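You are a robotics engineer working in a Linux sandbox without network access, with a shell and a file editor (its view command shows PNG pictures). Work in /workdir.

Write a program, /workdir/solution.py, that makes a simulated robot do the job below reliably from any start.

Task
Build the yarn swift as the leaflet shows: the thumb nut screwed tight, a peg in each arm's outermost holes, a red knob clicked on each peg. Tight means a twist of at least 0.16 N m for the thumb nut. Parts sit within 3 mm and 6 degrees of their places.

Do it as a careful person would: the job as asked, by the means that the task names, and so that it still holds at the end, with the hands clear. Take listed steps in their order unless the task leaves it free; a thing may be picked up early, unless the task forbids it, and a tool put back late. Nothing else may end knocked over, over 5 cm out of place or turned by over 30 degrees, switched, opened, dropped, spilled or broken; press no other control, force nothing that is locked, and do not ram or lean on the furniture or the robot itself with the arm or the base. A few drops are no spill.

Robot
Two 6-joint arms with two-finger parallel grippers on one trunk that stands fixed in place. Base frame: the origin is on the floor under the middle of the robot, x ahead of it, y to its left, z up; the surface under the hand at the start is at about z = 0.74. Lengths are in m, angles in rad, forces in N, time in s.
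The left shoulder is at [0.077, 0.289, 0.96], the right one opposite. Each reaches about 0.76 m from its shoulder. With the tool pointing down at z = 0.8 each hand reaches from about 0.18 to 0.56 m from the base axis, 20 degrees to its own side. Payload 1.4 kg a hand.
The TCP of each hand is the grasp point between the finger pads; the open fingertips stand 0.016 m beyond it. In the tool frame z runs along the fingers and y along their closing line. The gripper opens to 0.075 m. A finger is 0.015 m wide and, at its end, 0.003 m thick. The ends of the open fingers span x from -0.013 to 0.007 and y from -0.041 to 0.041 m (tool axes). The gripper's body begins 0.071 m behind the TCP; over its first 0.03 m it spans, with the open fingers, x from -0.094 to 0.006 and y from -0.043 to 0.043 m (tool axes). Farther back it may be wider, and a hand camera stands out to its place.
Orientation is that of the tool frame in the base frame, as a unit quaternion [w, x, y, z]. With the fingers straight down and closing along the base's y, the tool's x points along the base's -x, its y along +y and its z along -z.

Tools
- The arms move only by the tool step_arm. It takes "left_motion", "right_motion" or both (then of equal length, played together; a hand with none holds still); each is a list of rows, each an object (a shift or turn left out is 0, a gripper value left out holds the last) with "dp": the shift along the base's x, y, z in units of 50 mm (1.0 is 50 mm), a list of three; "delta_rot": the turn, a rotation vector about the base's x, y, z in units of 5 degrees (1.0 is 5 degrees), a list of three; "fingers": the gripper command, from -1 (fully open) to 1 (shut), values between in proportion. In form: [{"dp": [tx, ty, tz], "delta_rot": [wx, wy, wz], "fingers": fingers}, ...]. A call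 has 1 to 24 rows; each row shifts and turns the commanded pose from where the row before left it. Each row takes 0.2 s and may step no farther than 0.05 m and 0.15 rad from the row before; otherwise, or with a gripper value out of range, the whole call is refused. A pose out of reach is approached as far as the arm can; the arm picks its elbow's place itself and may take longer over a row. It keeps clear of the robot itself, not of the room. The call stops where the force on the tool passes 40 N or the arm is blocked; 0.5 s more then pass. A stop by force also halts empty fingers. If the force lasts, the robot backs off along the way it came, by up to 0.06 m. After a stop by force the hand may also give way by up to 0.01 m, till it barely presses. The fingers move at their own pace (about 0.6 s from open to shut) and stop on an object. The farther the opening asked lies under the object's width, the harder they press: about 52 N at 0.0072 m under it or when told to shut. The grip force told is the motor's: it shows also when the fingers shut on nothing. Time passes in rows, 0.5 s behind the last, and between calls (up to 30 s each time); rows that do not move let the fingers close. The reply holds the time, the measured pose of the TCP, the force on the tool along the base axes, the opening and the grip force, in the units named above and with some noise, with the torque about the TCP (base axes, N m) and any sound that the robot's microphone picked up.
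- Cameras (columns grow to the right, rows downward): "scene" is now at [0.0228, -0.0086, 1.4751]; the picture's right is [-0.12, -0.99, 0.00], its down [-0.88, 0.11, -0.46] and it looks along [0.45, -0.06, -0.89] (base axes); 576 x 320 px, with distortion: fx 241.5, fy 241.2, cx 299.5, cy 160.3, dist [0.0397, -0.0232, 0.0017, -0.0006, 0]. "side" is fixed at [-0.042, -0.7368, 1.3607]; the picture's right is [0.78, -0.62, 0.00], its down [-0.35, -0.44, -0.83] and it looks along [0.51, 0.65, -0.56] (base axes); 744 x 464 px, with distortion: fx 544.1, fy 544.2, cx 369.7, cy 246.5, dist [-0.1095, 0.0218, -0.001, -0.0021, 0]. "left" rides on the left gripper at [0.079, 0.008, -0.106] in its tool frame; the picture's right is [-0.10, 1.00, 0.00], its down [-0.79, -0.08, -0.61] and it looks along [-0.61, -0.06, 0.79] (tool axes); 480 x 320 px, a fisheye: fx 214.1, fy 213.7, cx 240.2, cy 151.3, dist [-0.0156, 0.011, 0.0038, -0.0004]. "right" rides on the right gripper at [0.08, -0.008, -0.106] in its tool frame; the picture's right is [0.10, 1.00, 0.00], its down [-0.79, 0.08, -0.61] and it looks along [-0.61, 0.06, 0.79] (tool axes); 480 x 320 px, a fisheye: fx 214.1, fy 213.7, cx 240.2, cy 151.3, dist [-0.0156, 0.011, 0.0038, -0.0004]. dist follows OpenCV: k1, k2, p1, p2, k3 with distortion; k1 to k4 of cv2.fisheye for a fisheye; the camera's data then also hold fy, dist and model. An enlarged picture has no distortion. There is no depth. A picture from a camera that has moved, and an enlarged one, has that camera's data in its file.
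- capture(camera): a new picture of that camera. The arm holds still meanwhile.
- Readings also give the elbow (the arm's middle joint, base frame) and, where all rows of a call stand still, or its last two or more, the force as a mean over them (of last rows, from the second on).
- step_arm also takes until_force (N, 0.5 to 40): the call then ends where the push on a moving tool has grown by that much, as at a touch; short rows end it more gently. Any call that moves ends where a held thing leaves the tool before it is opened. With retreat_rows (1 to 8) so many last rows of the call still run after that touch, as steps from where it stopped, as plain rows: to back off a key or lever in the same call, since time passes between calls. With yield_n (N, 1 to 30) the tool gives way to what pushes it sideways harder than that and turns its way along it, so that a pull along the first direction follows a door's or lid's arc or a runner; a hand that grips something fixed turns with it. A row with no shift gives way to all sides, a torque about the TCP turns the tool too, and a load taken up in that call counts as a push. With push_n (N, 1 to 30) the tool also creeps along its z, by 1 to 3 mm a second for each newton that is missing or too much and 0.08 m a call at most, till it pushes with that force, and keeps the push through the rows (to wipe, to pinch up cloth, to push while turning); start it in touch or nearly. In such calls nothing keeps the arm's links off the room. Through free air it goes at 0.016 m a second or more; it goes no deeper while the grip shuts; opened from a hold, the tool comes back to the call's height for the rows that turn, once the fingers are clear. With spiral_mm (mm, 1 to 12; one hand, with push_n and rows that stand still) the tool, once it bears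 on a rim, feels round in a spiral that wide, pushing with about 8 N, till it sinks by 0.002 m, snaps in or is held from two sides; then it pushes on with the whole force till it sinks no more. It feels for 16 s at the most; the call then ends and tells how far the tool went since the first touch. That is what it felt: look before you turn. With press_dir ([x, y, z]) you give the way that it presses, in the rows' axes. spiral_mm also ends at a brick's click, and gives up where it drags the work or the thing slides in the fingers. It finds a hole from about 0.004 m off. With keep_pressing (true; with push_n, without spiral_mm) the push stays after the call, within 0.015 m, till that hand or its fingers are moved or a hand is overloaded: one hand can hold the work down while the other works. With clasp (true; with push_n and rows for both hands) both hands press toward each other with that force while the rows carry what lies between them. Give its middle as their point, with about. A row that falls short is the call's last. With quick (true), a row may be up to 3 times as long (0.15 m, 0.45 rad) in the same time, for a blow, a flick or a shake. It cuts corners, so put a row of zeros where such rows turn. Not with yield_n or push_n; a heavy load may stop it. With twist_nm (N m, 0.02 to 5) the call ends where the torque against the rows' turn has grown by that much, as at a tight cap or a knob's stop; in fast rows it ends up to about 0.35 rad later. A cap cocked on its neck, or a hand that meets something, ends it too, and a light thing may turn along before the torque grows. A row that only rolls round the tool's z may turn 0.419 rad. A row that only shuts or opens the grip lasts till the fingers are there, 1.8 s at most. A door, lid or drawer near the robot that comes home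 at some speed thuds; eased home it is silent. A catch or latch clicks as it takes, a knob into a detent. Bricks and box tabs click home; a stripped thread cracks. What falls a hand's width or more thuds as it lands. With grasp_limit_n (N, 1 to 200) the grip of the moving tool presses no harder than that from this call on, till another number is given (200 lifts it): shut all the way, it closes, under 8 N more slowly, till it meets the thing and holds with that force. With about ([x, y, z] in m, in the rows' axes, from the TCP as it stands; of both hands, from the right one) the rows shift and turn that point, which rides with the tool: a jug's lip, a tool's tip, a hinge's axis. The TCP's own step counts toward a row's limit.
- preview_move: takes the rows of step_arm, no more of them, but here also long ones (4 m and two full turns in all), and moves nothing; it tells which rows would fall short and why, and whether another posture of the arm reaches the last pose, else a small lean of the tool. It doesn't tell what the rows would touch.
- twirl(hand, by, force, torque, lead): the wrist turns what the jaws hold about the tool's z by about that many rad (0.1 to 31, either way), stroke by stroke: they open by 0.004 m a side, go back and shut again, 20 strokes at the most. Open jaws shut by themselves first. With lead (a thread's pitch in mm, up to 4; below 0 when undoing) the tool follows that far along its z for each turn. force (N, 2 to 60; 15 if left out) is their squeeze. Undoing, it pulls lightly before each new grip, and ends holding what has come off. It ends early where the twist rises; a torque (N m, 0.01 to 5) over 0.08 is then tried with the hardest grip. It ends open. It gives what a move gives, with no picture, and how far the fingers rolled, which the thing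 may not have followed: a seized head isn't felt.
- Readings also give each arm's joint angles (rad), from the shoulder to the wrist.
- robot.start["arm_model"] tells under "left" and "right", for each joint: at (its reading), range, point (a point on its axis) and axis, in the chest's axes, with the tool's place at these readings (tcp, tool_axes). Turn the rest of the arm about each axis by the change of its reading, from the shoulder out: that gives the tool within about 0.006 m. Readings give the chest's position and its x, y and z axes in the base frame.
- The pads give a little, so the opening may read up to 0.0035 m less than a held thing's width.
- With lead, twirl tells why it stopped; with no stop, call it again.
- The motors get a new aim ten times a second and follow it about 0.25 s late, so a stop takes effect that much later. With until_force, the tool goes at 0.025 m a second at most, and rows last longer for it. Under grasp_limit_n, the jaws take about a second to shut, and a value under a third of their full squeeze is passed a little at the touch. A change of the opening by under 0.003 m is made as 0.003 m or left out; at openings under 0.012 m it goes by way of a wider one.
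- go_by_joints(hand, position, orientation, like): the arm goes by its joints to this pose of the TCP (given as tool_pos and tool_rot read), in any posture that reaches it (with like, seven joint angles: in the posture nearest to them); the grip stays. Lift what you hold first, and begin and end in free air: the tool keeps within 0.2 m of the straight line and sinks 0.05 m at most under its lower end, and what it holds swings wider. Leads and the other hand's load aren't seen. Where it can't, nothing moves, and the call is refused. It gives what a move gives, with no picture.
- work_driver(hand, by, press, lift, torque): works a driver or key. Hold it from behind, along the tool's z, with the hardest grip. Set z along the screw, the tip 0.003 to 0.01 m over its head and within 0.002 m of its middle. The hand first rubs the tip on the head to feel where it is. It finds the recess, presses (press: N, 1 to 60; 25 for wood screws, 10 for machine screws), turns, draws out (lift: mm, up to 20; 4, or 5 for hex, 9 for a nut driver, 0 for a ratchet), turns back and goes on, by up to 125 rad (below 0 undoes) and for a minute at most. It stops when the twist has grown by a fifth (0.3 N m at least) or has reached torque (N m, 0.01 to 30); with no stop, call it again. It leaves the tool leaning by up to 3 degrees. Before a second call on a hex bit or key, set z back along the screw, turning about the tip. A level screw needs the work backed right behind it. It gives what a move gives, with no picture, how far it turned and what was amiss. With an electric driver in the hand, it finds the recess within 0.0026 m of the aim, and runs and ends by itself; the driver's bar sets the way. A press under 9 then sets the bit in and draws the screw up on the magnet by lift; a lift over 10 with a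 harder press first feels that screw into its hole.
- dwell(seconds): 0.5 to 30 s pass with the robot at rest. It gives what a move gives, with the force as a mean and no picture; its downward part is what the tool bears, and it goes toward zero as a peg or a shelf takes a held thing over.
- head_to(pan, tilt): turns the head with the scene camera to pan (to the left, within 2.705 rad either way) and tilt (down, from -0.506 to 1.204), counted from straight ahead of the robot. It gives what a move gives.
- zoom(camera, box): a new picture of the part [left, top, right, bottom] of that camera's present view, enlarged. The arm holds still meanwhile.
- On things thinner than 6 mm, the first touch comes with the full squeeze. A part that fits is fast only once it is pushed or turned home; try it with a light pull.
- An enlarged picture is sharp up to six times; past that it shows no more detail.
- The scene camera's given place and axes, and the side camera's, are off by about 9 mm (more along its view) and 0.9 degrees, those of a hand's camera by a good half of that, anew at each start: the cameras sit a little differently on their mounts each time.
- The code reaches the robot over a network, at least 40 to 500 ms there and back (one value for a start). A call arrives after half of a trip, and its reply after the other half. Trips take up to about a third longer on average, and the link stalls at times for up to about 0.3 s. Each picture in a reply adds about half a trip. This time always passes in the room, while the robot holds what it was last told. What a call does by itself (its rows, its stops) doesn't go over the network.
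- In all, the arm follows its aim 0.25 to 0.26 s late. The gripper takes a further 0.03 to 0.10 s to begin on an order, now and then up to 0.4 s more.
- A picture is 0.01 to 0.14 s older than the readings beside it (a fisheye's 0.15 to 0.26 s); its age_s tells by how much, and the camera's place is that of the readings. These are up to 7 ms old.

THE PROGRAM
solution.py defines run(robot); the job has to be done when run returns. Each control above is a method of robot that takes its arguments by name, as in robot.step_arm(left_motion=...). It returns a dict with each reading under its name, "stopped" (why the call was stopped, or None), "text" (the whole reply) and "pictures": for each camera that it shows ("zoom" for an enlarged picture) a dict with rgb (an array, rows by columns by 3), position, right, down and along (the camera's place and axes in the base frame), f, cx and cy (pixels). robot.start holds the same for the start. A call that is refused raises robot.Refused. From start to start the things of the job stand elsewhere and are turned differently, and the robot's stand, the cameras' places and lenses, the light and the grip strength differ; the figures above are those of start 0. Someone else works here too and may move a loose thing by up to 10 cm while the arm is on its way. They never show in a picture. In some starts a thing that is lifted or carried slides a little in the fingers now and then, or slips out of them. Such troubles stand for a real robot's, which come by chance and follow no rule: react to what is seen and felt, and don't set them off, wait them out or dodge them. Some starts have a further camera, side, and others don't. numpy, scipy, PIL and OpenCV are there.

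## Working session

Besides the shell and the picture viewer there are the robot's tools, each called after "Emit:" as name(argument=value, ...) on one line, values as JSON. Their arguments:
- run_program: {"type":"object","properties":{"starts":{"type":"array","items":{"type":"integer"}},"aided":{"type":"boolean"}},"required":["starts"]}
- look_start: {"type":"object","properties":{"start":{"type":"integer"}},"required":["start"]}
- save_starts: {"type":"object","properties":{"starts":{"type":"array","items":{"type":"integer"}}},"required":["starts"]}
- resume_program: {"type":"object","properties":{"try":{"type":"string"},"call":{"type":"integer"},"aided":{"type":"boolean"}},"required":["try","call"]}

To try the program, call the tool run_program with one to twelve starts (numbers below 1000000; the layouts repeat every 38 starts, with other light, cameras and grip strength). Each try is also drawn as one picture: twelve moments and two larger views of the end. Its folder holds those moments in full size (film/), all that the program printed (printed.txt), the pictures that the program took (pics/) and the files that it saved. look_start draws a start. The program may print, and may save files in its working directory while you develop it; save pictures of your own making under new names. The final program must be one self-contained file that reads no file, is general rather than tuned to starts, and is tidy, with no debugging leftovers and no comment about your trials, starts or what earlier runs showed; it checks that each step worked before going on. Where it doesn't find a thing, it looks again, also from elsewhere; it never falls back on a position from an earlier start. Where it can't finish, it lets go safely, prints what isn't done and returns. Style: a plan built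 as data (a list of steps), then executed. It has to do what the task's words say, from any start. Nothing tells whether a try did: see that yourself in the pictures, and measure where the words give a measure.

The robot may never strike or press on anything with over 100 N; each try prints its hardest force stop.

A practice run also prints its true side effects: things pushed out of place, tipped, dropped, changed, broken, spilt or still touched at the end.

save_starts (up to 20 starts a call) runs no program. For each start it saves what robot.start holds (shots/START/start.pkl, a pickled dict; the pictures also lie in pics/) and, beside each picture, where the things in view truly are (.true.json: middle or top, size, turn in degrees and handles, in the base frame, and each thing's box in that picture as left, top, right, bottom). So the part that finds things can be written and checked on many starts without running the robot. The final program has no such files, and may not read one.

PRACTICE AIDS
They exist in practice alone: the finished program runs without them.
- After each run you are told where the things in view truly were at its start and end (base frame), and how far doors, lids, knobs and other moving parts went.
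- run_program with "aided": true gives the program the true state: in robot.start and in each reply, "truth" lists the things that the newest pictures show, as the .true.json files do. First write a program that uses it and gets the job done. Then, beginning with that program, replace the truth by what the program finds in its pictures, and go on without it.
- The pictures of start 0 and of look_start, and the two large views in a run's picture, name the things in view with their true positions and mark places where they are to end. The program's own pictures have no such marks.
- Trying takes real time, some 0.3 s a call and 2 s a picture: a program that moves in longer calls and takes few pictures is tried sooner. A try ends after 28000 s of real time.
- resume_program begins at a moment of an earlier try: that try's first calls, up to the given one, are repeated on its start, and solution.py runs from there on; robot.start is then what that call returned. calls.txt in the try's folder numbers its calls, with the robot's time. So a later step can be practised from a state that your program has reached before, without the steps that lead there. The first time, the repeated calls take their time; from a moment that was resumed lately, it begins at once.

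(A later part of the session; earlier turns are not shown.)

```bash
cd /workdir && wc -l src/*.py && cat src/a_geom.py src/b_model.py
```

```text
   135 src/a_geom.py
   244 src/b_model.py
   270 src/c_vision.py
   257 src/d_arm.py
   175 src/e_find.py
   227 src/f_bench.py
   300 src/g_hands.py
   332 src/h_skills.py
   219 src/i_plan.py
  2159 total
"""Builds the yarn swift: feet, spacer, washer, arms, thumb nut, pegs and knobs.

The arms are soft and their readings are degrees off, so every fine move is aimed by
fitting a solid model of the kit to the hand camera's pictures. The job itself is the
list PLAN at the end of the file.
"""
import contextlib
import copy
import functools
import itertools
from collections import Counter, namedtuple

import cv2
import numpy as np
from scipy.optimize import lsq_linear
from scipy.spatial import ConvexHull, cKDTree
from scipy.spatial.transform import Rotation

MM = 0.001
DEG = np.pi / 180
X, Y, Z = np.eye(3)


# --------------------------------------------------------------------------- rigid motions

def unit(v):
    return v / (np.linalg.norm(v, axis=-1, keepdims=True) + 1e-12)


def turn(rotvec):
    return cv2.Rodrigues(np.asarray(rotvec, float))[0]


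def rotvec(R):
    return Rotation.from_matrix(R).as_rotvec()


def squared(R):
    """The rotation nearest to a matrix of rounded axes."""
    return Rotation.from_matrix(R).as_matrix()


def pose(p=(0, 0, 0), R=None):
    T = np.eye(4)
    T[:3, 3] = p
    if R is not None:
        T[:3, :3] = R
    return T


def flat(x, y, z, yaw=0.0):
    return pose((x, y, z), turn(Z * yaw))


def inv(T):
    return pose(-T[:3, :3].T @ T[:3, 3], T[:3, :3].T)


def apply(T, points):
    return np.asarray(points) @ T[:3, :3].T + T[:3, 3]


def twist(d):
    """The motion that a six-vector (shift, turn) stands for."""
    return pose(d[:3], turn(d[3:]))


def untwist(T):
    return np.r_[T[:3, 3], rotvec(T[:3, :3])]


def shifted(T, v):
    return pose(T[:3, 3] + v, T[:3, :3])


def turned(T, w, about):
    R = turn(w)
    return pose(about + R @ (T[:3, 3] - about), R @ T[:3, :3])


def pose_errors(goals, poses):
    """Shift and turn, in base axes, from each pose to its goal."""
    turns = Rotation.from_matrix(goals[:, :3, :3] @ poses[:, :3, :3].transpose(0, 2, 1))
    return np.c_[goals[:, :3, 3] - poses[:, :3, 3], turns.as_rotvec()]


def nudged(poses, error):
    """Poses shifted and turned, each about its own origin, by a six-vector in base axes."""
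    poses = np.array(poses)
    poses[..., :3, 3] += error[:3]
    poses[..., :3, :3] = turn(error[3:]) @ poses[..., :3, :3]
    return poses


def swing(a, b):
    """The shortest turn, as a rotation vector, from direction a to direction b."""
    axis = np.cross(a, b)
    if np.linalg.norm(axis) < 1e-9 and a @ b < 0:
        return np.pi * unit(np.cross(a, [0.3, 0.5, 0.8]))
    return unit(axis) * np.arctan2(np.linalg.norm(axis), a @ b)


def yaw_of(T):
    return np.arctan2(T[1, 0], T[0, 0])


def tilt_of(T):
    return np.arccos(np.clip(T[2, 2], -1, 1))


def wrap(angle, period=2 * np.pi):
    return (angle + period / 2) % period - period / 2


def spun_like(T, other, step=1e-9):
    """A pose turned about its own z, by whole steps, to be as like another as it can."""
    return T @ flat(0, 0, 0, step * np.round(yaw_of(inv(T) @ other) / step))


def heading(angle):
    return np.array([np.cos(angle), np.sin(angle), 0.0])


def spread(shift_mm, turn_deg):
    """Covariance of a pose from standard deviations along and about its own axes."""
    return np.diag(np.r_[np.ones(3) * shift_mm * MM, np.ones(3) * turn_deg * DEG] ** 2)


def carry_over(cov, T):
    """A covariance given in one frame, seen from the frame that stands at T in it."""
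    R, p = T[:3, :3], T[:3, 3]
    A = np.zeros((6, 6))
    A[:3, :3] = A[3:, 3:] = R.T
    A[:3, 3:] = R.T @ np.cross(np.eye(3), p).T
    return A @ cov @ A.T


# --------------------------------------------------------------------------- the solid model

# stuff: its two hues and its lightness (see features), counted from those of the green mat
LOOKS = {"mat": (0, 0, 0), "wood": (0.35, -0.11, 0.04), "dark": (0.45, -0.05, -0.15),
         "rim": (0.42, -0.08, -0.15), "steel": (0.17, 0.09, 0.0), "white": (0.19, 0.1, 0.2),
         "brass": (0.3, -0.46, -0.22), "red": (0.95, 0.02, -0.17), "hole": (0.5, -0.2, -0.5),
         "finger": (0.2, 0.1, -0.33), "shade": (0.45, -0.05, -0.32), "unknown": (0, 0, 0)}
GLARE = {"wood": (0.23, -0.04, 0.14), "dark": (0.33, -0.01, 0.0),      # a second look, by the light
         "brass": (0.2, -0.05, 0.2), "steel": (0.17, 0.05, -0.2), "shade": (0.33, -0.01, -0.2)}
STUFF = list(LOOKS)
PALETTE = np.array([[LOOKS[s] for s in STUFF], [GLARE.get(s, LOOKS[s]) for s in STUFF]], np.float32)


class Solid:
    """A convex solid of one stuff, given by its corners in mm."""

    def __init__(self, corners, stuff, edges=True):
        corners = np.asarray(corners, float) * MM
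        hull = ConvexHull(corners)
        self.stuff = STUFF.index(stuff)
        self.corners = corners[hull.vertices]
        self.centre = (corners.max(0) + corners.min(0)) / 2
        self.radius = np.linalg.norm(corners - self.centre, axis=1).max()
        self.planes = np.unique(np.round(hull.equations, 7), axis=0)
        pieces = []
        for face, (simplex, others) in enumerate(zip(hull.simplices, hull.neighbors)):
            for k, other in enumerate(others):
                n, m = hull.equations[face, :3], hull.equations[other, :3]
                if other > face and n @ m < 0.99999:
                    a, b = corners[np.delete(simplex, k)]
                    t = np.linspace(0, 1, int(np.linalg.norm(b - a) / 0.008) + 2)[:, None]
                    line = a + t * (b - a)
                    pieces += [(p, q, n, m) for p, q in zip(line, line[1:])]
        self.pieces = np.array(pieces).reshape(-1, 4, 3)
        ends = self.pieces[:, :2].reshape(-1, 3)
        self.samples = ends[np.unique(np.round(ends / 0.004), axis=0, return_index=True)[1]]
        if not edges:
            self.pieces = self.pieces[:0]

    def hit(self, origin, rays):
        """How far each ray goes before it enters the solid (inf if it never does)."""
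        depth = np.full(len(rays), np.inf)
        to_centre = self.centre - origin
        near = np.flatnonzero(to_centre @ to_centre - (rays @ to_centre) ** 2 < self.radius ** 2)
        slope = rays[near] @ self.planes[:, :3].T
        t = -(self.planes[:, :3] @ origin + self.planes[:, 3]) / np.where(slope == 0, 1e-12, slope)
        enter = np.where(slope < 0, t, -np.inf).max(1)
        leave = np.where(slope >= 0, t, np.inf).min(1)
        inside = (enter < leave) & (enter > 0)
        depth[near[inside]] = enter[inside]
        return depth

    def moved(self, T):
        other = copy.copy(self)
        other.corners, other.centre = apply(T, self.corners), apply(T, self.centre)
        other.samples = apply(T, self.samples)
        normals = self.planes[:, :3] @ T[:3, :3].T
        other.planes = np.c_[normals, self.planes[:, 3] - normals @ T[:3, 3]]
        other.pieces = self.pieces @ T[:3, :3].T + np.outer([1, 1, 0, 0], T[:3, 3])
        return other

    def gap(self, points):
        """A lower bound of each point's distance from the solid; below zero inside it."""
        return (points @ self.planes[:, :3].T + self.planes[:, 3]).max(1)


def box(x, y, z, stuff, edges=True):
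    return Solid(list(itertools.product(x, y, z)), stuff, edges)


def lathe(profile, stuff, x=0.0, sides=32, edges=True):
    """A turned solid from (radius, height) pairs."""
    angles = np.arange(sides) * 2 * np.pi / sides
    grow = 2 / (1 + np.cos(np.pi / sides))
    return Solid([(x + grow * r * np.cos(a), grow * r * np.sin(a), z)
                  for r, z in profile for a in angles], stuff, edges)


def bore(radius, low, high, x=0.0):
    """A hole, drawn as a dark disc just under either face."""
    return lathe([(radius, low + 0.8), (radius, high - 0.8)], "hole", x, 20)


def bar(length, stuff, notch_up, holes=()):
    """A half-lapped bar with its origin under its middle."""
    half, lap = length / 2, (0, 9) if notch_up else (9, 18)
    ends = [box((s * NOTCH, s * half), (-15, 15), (0, 18), stuff) for s in (-1, 1)]
    return (ends + [box((-NOTCH, NOTCH), (-15, 15), lap, stuff), bore(4.35, *lap)]
            + [bore(4.35, 0, 18, s * x) for x in holes for s in (-1, 1)])


def finger(side):
    """One finger in the tool's axes, with its inner face at y = 0."""
    def slab(*levels):
        return [(x, side * y, z) for level, z in levels for x, y in level]
    return [Solid(slab(*levels), "finger") for levels in zip(FINGER, FINGER[1:])]


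NOTCH = 15.6
HOLES = (100, 130, 160)
FINGER = [([(6.0, 0), (6.0, 2.7), (-6.7, 2.7), (-6.7, 0)], 16.0),
          ([(6.3, 0.95), (6.3, 7.6), (-30.8, 5.3), (-30.8, 0.95)], -11.5),
          ([(8.0, 4.1), (8.0, 27.5), (-73.6, 12.0), (-73.6, 4.1)], -62.0)]
MAT, STEP = np.array([(-150, 170), (-410, 410)]), 9       # the board's extent and thickness
RACK = np.array([(41, 69), (-390, -210)])
TOP = 0.74 + STEP * MM
# where the board's post and rack hold their parts
FIXTURES = {"washer": [flat(-0.010, 0.190, 0.008)],
            "peg": [flat(0.055, y, 0.003) for y in (-0.233, -0.278, -0.323, -0.368)]}
SHAPES = {
    "board": [box(*MAT, (-1, 0), "mat"), box(*MAT, (-STEP, -1), "rim", edges=False),
              box((-190, 900), (-1200, 1200), (-30, -STEP), "wood", edges=False),
              box(*RACK, (0, 18), "wood"),
              lathe([(3.7, 0), (3.7, 18)], "wood", sides=12).moved(FIXTURES["washer"][0] @ flat(0, 0, -0.008))],
    "foot": bar(250, "dark", True)[:3] + [lathe([(3.85, 9), (3.85, 89.2), (3.05, 90)], "steel", sides=20)],
    "cross foot": bar(250, "dark", False),
    "lower arm": bar(360, "wood", True, HOLES),
    "upper arm": bar(360, "wood", False, HOLES),
    "spacer": [lathe([(19, 0), (20, 1), (20, 7), (16, 13)], "wood"),
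               lathe([(16, 12), (16, 22)], "wood"),
               lathe([(16, 21), (20, 27), (20, 33), (19, 34)], "wood"), bore(4.35, 0, 34)],
    "washer": [lathe([(16.5, 0), (17, 0.5), (17, 5.5), (16.5, 6)], "white")],
    "nut": [lathe([(9, 0), (9, 4.5)], "brass"), bore(4.5, 0, 19),
            lathe([(9, 3.7), (14.2, 6), (14.2, 17), (12.1, 19)], "brass")],
    "peg": [lathe([(2.85, 0), (3.85, 1), (3.85, 15)], "dark", sides=20),
            lathe([(6.85, 15), (6.85, 82)], "dark", sides=24),
            lathe([(3, 82), (3, 88), (2.3, 89)], "dark", sides=16)],
    "knob": [lathe([(11.4, 0), (12, 1), (12, 10), (11.6, 12), (10, 16), (6.5, 19), (2, 20)],
                   "red", sides=24)],
    "gripper": [box((-94, 10), (-50, 50), (-100, -63), "finger", edges=False),
                lathe([(36, -210), (36, -100)], "finger", x=-44, sides=12, edges=False)],
    "camera": [box((66, 104), (-22, 22), (-134, -95), "finger", edges=False),
               box((-10, 66), (-14, 14), (-136, -106), "finger", edges=False)],
    "leaflet": [Solid([(x, y, z) for x, z in ((178, -9), (328, 251), (380, -9)) for y in (-235, 235)],
                      "unknown", edges=False),
                box((-400, 600), (620, 700), (-9, 600), "unknown", edges=False)],      # and the wall
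    "platform": [box((-80, 157), (-432, 432), (805, 865), "unknown", edges=False)],
    "trunk": [box((-80, 110), (-355, 355), (865, 1300), "unknown", edges=False)],
}
SHADED = {"peg": [lathe([(6.9, 82.0), (6.9, 82.05)], "shade", sides=24)]}      # while under the hand
FINGERS = {side: finger(side) for side in (1, -1)}


def extent(kind):
    """Half the width, and the height, of a kind of part."""
    return np.vstack([solid.corners for solid in SHAPES[kind]]).max(0)[1:]


class Body:
    """A thing with its pose T, in the room or, when carried, in the tool's frame.

    A part that is built in rides on its base and moves with it; home is its place there,
    or in the hand.
    """

    def __init__(self, kind, T, cov=None, carried=False):
        self.kind, self.T, self.cov, self.carried = kind, T, cov, carried
        self.solids = list(SHAPES[kind])
        self.base, self.home, self.riders = None, None, []
        self.support, self.seen, self.tries, self.slack = 0.0, 0, 0, 1.0

    @property
    def p(self):
        return self.T[:3, 3]

    @property
    def seat(self):
        return self.T if self.base is None else inv(self.base.T) @ self.T

    @property
    def middle(self):
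        return apply(self.T, Z * extent(self.kind)[1] / 2)

    @property
    def askew(self):
        return tilt_of(self.T) > 3 * DEG

    @property
    def lying(self):
        return bool(tilt_of(self.T) > 60 * DEG)

    @property
    def expected(self):
        return self.seat if self.home is None else spun_like(self.home, self.seat)

    @property
    def chain(self):
        """The body and all that it rides on."""
        return [self] + (self.base.chain if self.base else [])

    @property
    def family(self):
        return [self] + [body for rider in self.riders for body in rider.family]

    def place(self, T):
        seats = [rider.seat for rider in self.riders]
        self.T = pose(T[:3, 3], squared(T[:3, :3]))
        for rider, seat in zip(self.riders, seats):
            rider.place(self.T @ seat)

    def mount(self, base, seat=None):
        if self.base is not None:
            self.base.riders = [rider for rider in self.base.riders if rider is not self]
        self.base, self.home = base, seat
        if base is not None:
            base.riders = base.riders + [self]
            self.place(base.T @ seat)


def gripper(opening):
    hand = Body("gripper", pose(), spread(5, 0.5), carried=True)
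    for side, solids in FINGERS.items():
        hand.solids += [solid.moved(pose(Y * side * opening / 2)) for solid in solids]
    return hand


def hand_solids(opening, load=None):
    solids = gripper(opening).solids + SHAPES["camera"]
    return solids + ([solid.moved(load.T) for solid in load.solids] if load else [])


class Room:
    """The solids of some bodies, to measure gaps from."""

    def __init__(self, bodies):
        self.solids = [solid.moved(body.T) for body in bodies for solid in body.solids
                       if solid.stuff != STUFF.index("hole")]
        self.centres = np.array([solid.centre for solid in self.solids])
        self.radii = np.array([solid.radius for solid in self.solids])

    def gap(self, solids, T, enough=0.03):
        """The smallest gap, up to enough, between the room and solids that stand at T."""
        least, back = enough, inv(T)
        for mine in solids:
            centre = apply(T, mine.centre)
            apart = np.linalg.norm(self.centres - centre, axis=1) - self.radii - mine.radius
            for k in np.flatnonzero(apart < least):
                theirs = self.solids[k]
                if theirs.gap(centre[None])[0] < mine.radius + least:
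                    least = min(least, theirs.gap(apply(T, mine.samples)).min(),
                                mine.gap(apply(back, theirs.samples)).min())
        return least
```

```bash
cd /workdir && cat src/c_vision.py
```

```text
# --------------------------------------------------------------------------- fitting pictures

def features(rgb):
    """Two hues and a lightness, all such that a colour cast cancels in a difference."""
    r, g, b = np.moveaxis(np.log(np.asarray(rgb, np.float32) + 12), -1, 0)
    return np.stack([r - g, 0.7 * (b - g), 0.15 * (r + g + b)], -1)


MAT_LOOK = np.float32([-0.18, -0.1, 2.3])
SWELL = 0.25 * MM                                         # how much an outline may be off its model all round


class View:
    """One picture with its lens."""

    def __init__(self, picture):
        self.rgb = np.asarray(picture["rgb"], np.float32)
        self.smooth = cv2.GaussianBlur(self.rgb, (0, 0), 0.7)
        self.features = features(self.smooth)
        self.green = np.float32((self.features[..., :2] < (-0.05, -0.02)).all(-1))
        greens = self.features[self.green > 0]
        self.tones = self.features - (np.median(greens, 0) if len(greens) > 500 else MAT_LOOK)
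        self.f = np.array([picture["f"], picture.get("fy", picture["f"])])
        self.centre = np.array([picture["cx"], picture["cy"]])
        self.size = np.array(self.rgb.shape[1::-1])
        self.dist, self.fisheye = picture.get("dist"), picture.get("model") == "fisheye"
        axes = np.column_stack([picture["right"], picture["down"], picture["along"]])
        self.T = pose(picture["position"], Rotation.from_matrix(axes).as_matrix())

    def project(self, P):
        """Pixels of points given in the camera's axes."""
        xy, z, k = P[..., :2], P[..., 2:], self.dist
        if self.fisheye:
            r = np.linalg.norm(xy, axis=-1, keepdims=True) + 1e-12
            t = np.arctan2(r, z)
            xy = xy / r * t * np.polyval([k[3], k[2], k[1], k[0], 1], t * t)
        else:
            xy = xy / np.maximum(z, 1e-4)
            if k is not None:
                r = np.minimum((xy ** 2).sum(-1, keepdims=True), 2.5)
                x, y = xy[..., :1], xy[..., 1:]
                xy = xy * np.polyval([k[4], k[1], k[0], 1], r) + np.concatenate(
                    [2 * k[2] * x * y + k[3] * (r + 2 * x * x),
                     k[2] * (r + 2 * y * y) + 2 * k[3] * x * y], -1)
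        return xy * self.f + self.centre

    def rays(self, uv):
        """Directions, in the camera's axes, that pixels look along."""
        xy = ((np.asarray(uv, float) - self.centre) / self.f).reshape(-1, 1, 2)
        if self.dist is not None:
            lens = cv2.fisheye if self.fisheye else cv2
            xy = lens.undistortPoints(xy, np.eye(3), np.array(self.dist, float))
        return unit(np.c_[xy.reshape(-1, 2), np.ones(len(xy))])

    def shows(self, uv, margin=3):
        inside = ((uv > margin) & (uv < self.size - 1 - margin)).all(-1)
        if self.fisheye:
            inside &= np.linalg.norm(uv - self.centre, axis=-1) < 0.48 * self.size[0] - margin
        return inside


def read(image, uv):
    return cv2.remap(image, uv.astype(np.float32), None, cv2.INTER_LINEAR,
                     borderMode=cv2.BORDER_REPLICATE)


def cast(placed, rays):
    """Depth, stuff and body of the first solid on each ray from the camera."""
    depth = np.full(len(rays), np.inf)
    stuff, owner = np.full(len(rays), STUFF.index("unknown")), np.full(len(rays), -1)
    for index, (body, M) in enumerate(placed):
        origin, local = inv(M)[:3, 3], rays @ M[:3, :3]
        for solid in body.solids:
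            d = solid.hit(origin, local) - (0.002 if solid.stuff == STUFF.index("hole") else 0)
            nearer = d < depth
            depth[nearer], stuff[nearer], owner[nearer] = d[nearer], solid.stuff, index
    return depth, stuff, owner


class Outline:
    """Points on the edges that a view should show, with the contrast expected across each."""

    def __init__(self, view, placed, only=None, step=4.0):
        found = [np.zeros((0, 8))]
        for index, (body, M) in enumerate(placed):
            if only is None or body in only:
                found += [self._contour(view, solid, M, index, step) for solid in body.solids]
        found = np.vstack(found)
        P, out, owner, stuff = found[:, :3], found[:, 3:6], found[:, 6].astype(int), found[:, 7]
        far = np.linalg.norm(P, axis=1)
        aside = out * far[:, None] / view.f[0]
        depth, seen, whose = (a.reshape(4, -1) for a in cast(
            placed, unit(np.vstack([P + k * aside for k in (-2.0, -0.6, 0.6, 3.0)]))))
        contrast = PALETTE[:, seen[2]] - PALETTE[:, seen[1]]
        keep = ((seen[0] == stuff) & (seen[1] == stuff) & (whose[1] == owner)
                & (np.abs(depth[1] - far) < 0.008) & (depth[2] > far - 0.003)
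                & (seen[2] == seen[3]) & (seen[2] != STUFF.index("unknown"))
                & (seen[2] != STUFF.index("finger"))
                & (np.linalg.norm(contrast[0], axis=1) > 0.12))
        self.P, self.out, self.owner = P[keep], out[keep], owner[keep]
        self.contrast = contrast[:, keep] / np.maximum((contrast[:, keep] ** 2).sum(2, keepdims=True), 0.03)
        self.uv = view.project(self.P)
        along = view.project(self.P + 1e-5 * np.cross(self.out, unit(self.P))) - self.uv
        normal = unit(along[:, ::-1] * [1, -1])
        across = ((view.project(self.P + 1e-5 * self.out) - self.uv) * normal).sum(1) / 1e-5
        self.normal, self.scale = normal * np.sign(across)[:, None], np.abs(across)

    @staticmethod
    def _contour(view, solid, M, index, step):
        origin = inv(M)[:3, 3]
        a, b, n, m = solid.pieces.transpose(1, 0, 2)
        rim = (((a - origin) * n).sum(1) > 0) != (((a - origin) * m).sum(1) > 0)
        if solid.stuff == STUFF.index("hole"):
            rim = (np.abs(n[:, 2] - m[:, 2]) > 0.5) & (np.abs(a[:, 2] - origin[2])
                                                       < np.abs(solid.centre[2] - origin[2]))
        a, b, outward = apply(M, a[rim]), apply(M, b[rim]), (n + m)[rim]
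        ua, ub = view.project(a), view.project(b)
        length = np.linalg.norm(ub - ua, axis=1) * (view.shows(ua, -20) | view.shows(ub, -20))
        length = np.cumsum(np.minimum(length, 100) * (a[:, 2] > 0.01))
        if not len(length) or length[-1] < step:
            return np.zeros((0, 8))
        marks = np.arange(step / 2, length[-1], step)
        k = np.searchsorted(length, marks)
        t = (length[k] - marks) / np.diff(np.r_[0, length])[k]
        P = b[k] + t[:, None] * (a - b)[k]
        out = unit(np.cross((b - a)[k], P))
        if solid.stuff == STUFF.index("hole"):
            outward = outward * [1, 1, 0]
        out *= np.sign((out * (outward[k] @ M[:3, :3].T)).sum(1))[:, None]
        rows = np.c_[P, out, np.full(len(P), index), np.full(len(P), solid.stuff)]
        return rows[view.shows(view.project(P))]

    def likeness(self, change):
        """How well changes of colour, one row for each point, agree with the expected ones."""
        wanted = self.contrast[:, :, None]
        share = (change * wanted).sum(-1)
        amiss = np.sqrt(np.maximum((change ** 2).sum(-1) * (wanted ** 2).sum(-1) - share ** 2, 0))
        return (share - 0.5 * amiss).max(0)

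    def measure(self, view, reach):
        """How many pixels outward each edge truly lies, and whether it was found."""
        s = np.arange(-reach - 3, reach + 4)
        profile = read(view.features, self.uv[:, None] + s[:, None] * self.normal[:, None])
        like = self.likeness(profile[:, 4:] - profile[:, :-4])
        peak = (like[:, 1:-1] >= like[:, :-2]) & (like[:, 1:-1] >= like[:, 2:])
        like, s = like[:, 1:-1] * peak, s[3:-3]
        best = (np.minimum(like, 0.8) * np.exp(-0.6 * (s / reach) ** 2)).argmax(1)
        offset, found = s[best].astype(float), like[np.arange(len(best)), best] > 0.25
        fine = np.arange(-2.5, 2.6, 0.5)
        for _ in range(2):
            colour = read(view.smooth, self.uv[:, None]
                          + (offset[:, None] + fine)[..., None] * self.normal[:, None])
            inner, outer = colour[:, :2].mean(1, keepdims=True), colour[:, -2:].mean(1, keepdims=True)
            share = ((colour - inner) * (outer - inner)).sum(-1) / (((outer - inner) ** 2).sum(-1) + 1)
            offset += np.clip(5.5 * (0.5 - np.clip(share, 0, 1).mean(1)), -1, 1)
        return offset, found

    def scan(self, view, motions, width):
        """Mean likeness of the outline after each of many motions in the camera's axes."""
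        if not len(self.P):
            return np.zeros(len(motions))
        uv = view.project(np.einsum("mij,nj->nmi", motions[:, :3, :3], self.P) + motions[:, :3, 3])
        blurred = cv2.GaussianBlur(view.features, (0, 0), 0.5 * width)
        aside = width * self.normal[:, None]
        like = self.likeness(read(blurred, uv + aside) - read(blurred, uv - aside))
        return (np.clip(like, 0, 0.8) * view.shows(uv)).mean(0)


class Sight:
    """Pictures from one standing camera, whose pose C in the room is known to within cov.

    mount is the camera's pose in the tool's frame, where carried bodies are given.
    """

    def __init__(self, views, C, cov, mount=None):
        self.views, self.C, self.cov, self.mount = list(views), C, cov, mount

    def frame(self, body):
        return inv(self.mount if body.carried else self.C)

    def place(self, bodies):
        return [(body, self.frame(body) @ body.T) for body in bodies]

    def aim(self, bodies, span):
        """Turns the camera to where the room's edges agree best with the first view."""
        view = self.views[0]
        for span, count in ((span, 15), (span / 5, 7)):
            outline = Outline(view, self.place(bodies), [b for b in bodies if not b.carried], 9)
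            grid = np.linspace(-span, span, count)
            turns = list(itertools.product(grid, grid, np.linspace(-span, span, 5) * 0.7))
            motions = np.array([pose(R=turn(w)) for w in turns])
            score = outline.scan(view, motions, max(2.0, view.f[0] * (grid[1] - grid[0]) * 0.7))
            self.C = self.C @ inv(motions[score.argmax()])

    def seek(self, body, bodies, axis, about, turns, span, pace=0.002):
        """Moves a body to where it best agrees with the first view: turned about an axis by
        any of these angles, and shifted across that axis by up to span."""
        view, frame, start, best = self.views[0], self.frame(body), body.T, (-np.inf,)
        steps = np.arange(-span, span + 1e-9, pace)
        shifts = np.array(list(itertools.product(steps, steps))) @ np.eye(3)[axis == 0]
        width = max(2.0, view.f[0] * pace / np.linalg.norm(apply(frame, about)))
        for group in np.array_split(turns, int(np.ptp(turns) / 0.28) + 1):
            body.place(turned(start, axis * group.mean(), about))
            poses = np.repeat([turned(start, axis * angle, about) for angle in group], len(shifts), 0)
            poses[:, :3, 3] += np.tile(shifts, (len(group), 1))
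            outline = Outline(view, self.place(bodies), body.family, 6)
            score = outline.scan(view, frame @ poses @ inv(frame @ body.T), width)
            score -= 0.03 * np.add.outer(np.abs(group), np.linalg.norm(shifts, axis=1) / (span + pace)).ravel()
            best = max(best, (score.max(), poses[score.argmax()]), key=lambda b: b[0])
        body.place(best[1])

    def fit(self, bodies, free=(), reaches=(10, 6, 4, 3, 3), camera=True, only=None, start=None):
        """Adjusts the camera and the free bodies, each held to its prior, to the edges seen."""
        movers = list(free)
        priors = [self.C if start is None else start] + [b.expected for b in movers]
        weights = [np.linalg.inv(c) for c in [self.cov if camera else np.eye(6) * 1e-14]
                   + [b.cov for b in movers]]
        for reach in reaches:
            placed = self.place(bodies)
            rows, offsets, owners, shown = [np.zeros((0, 6 + 7 * len(movers)))], [[]], [[]], [[]]
            for view in self.views:
                outline = Outline(view, placed, only, 3.0 if view.fisheye else 5.0)
                if len(outline.P):
                    closer = 1.0 if view is self.views[0] or reach < 4 else 1.5
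                    offset, found = outline.measure(view, int(reach * closer))
                    rows.append(self._slopes(outline, placed, movers)[found])
                    offsets.append(offset[found])
                    owners.append(outline.owner[found])
                    shown.append(outline.owner)
            J, r = np.vstack(rows), np.concatenate(offsets)
            drift = np.concatenate([untwist(inv(T0) @ T) for T0, T in
                                    zip(priors, [self.C] + [b.seat for b in movers])]
                                   + [np.zeros(len(movers))])
            prior = np.eye(len(drift)) / SWELL ** 2
            for k, w in enumerate(weights):
                prior[6 * k:6 * k + 6, 6 * k:6 * k + 6] = w
            d = np.zeros(len(drift))
            for width in np.array([1.0, 0.7, 0.5, 0.4, 0.3, 0.25]) * reach:
                w = 0.5 / (1 + ((r - J @ d) / width) ** 2) ** 2
                H = J.T @ (J * w[:, None]) + prior
                d = np.linalg.solve(H, J.T @ (w * r) - prior @ drift)
            self.C = self.C @ twist(d[:6])
            for k, body in enumerate(movers, 1):
                body.place(body.T @ twist(d[6 * k:6 * k + 6]))
        agree = np.concatenate(owners)[np.abs(r - J @ d) < 1.3]
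        shown = np.concatenate(shown)
        for index, body in enumerate(bodies):
            if only is None or body in only:
                body.seen = int((shown == index).sum())
                body.support = (agree == index).sum() / max(body.seen, 1)
        return len(agree) / max(len(shown), 1)

    @staticmethod
    def _slopes(outline, placed, movers):
        """Pixels that each edge point moves outward for each motion of camera and bodies,
        and for each body's swelling."""
        g = outline.out * outline.scale[:, None]
        J = np.zeros((len(g), 6 + 7 * len(movers)))
        bodies, frames = zip(*placed)
        in_room = np.array([not body.carried for body in bodies])[outline.owner]
        J[in_room, :6] = -np.c_[g, np.cross(outline.P, g)][in_room]
        for k, body in enumerate(movers):
            M = frames[bodies.index(body)]
            mine = np.array([other in body.family for other in bodies])[outline.owner]
            J[mine, 6 * k + 6:6 * k + 12] = np.c_[g @ M[:3, :3],
                                                  np.cross(outline.P - M[:3, 3], g) @ M[:3, :3]][mine]
            J[:, k - len(movers)] = outline.scale * (outline.owner == bodies.index(body))
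        return J
```

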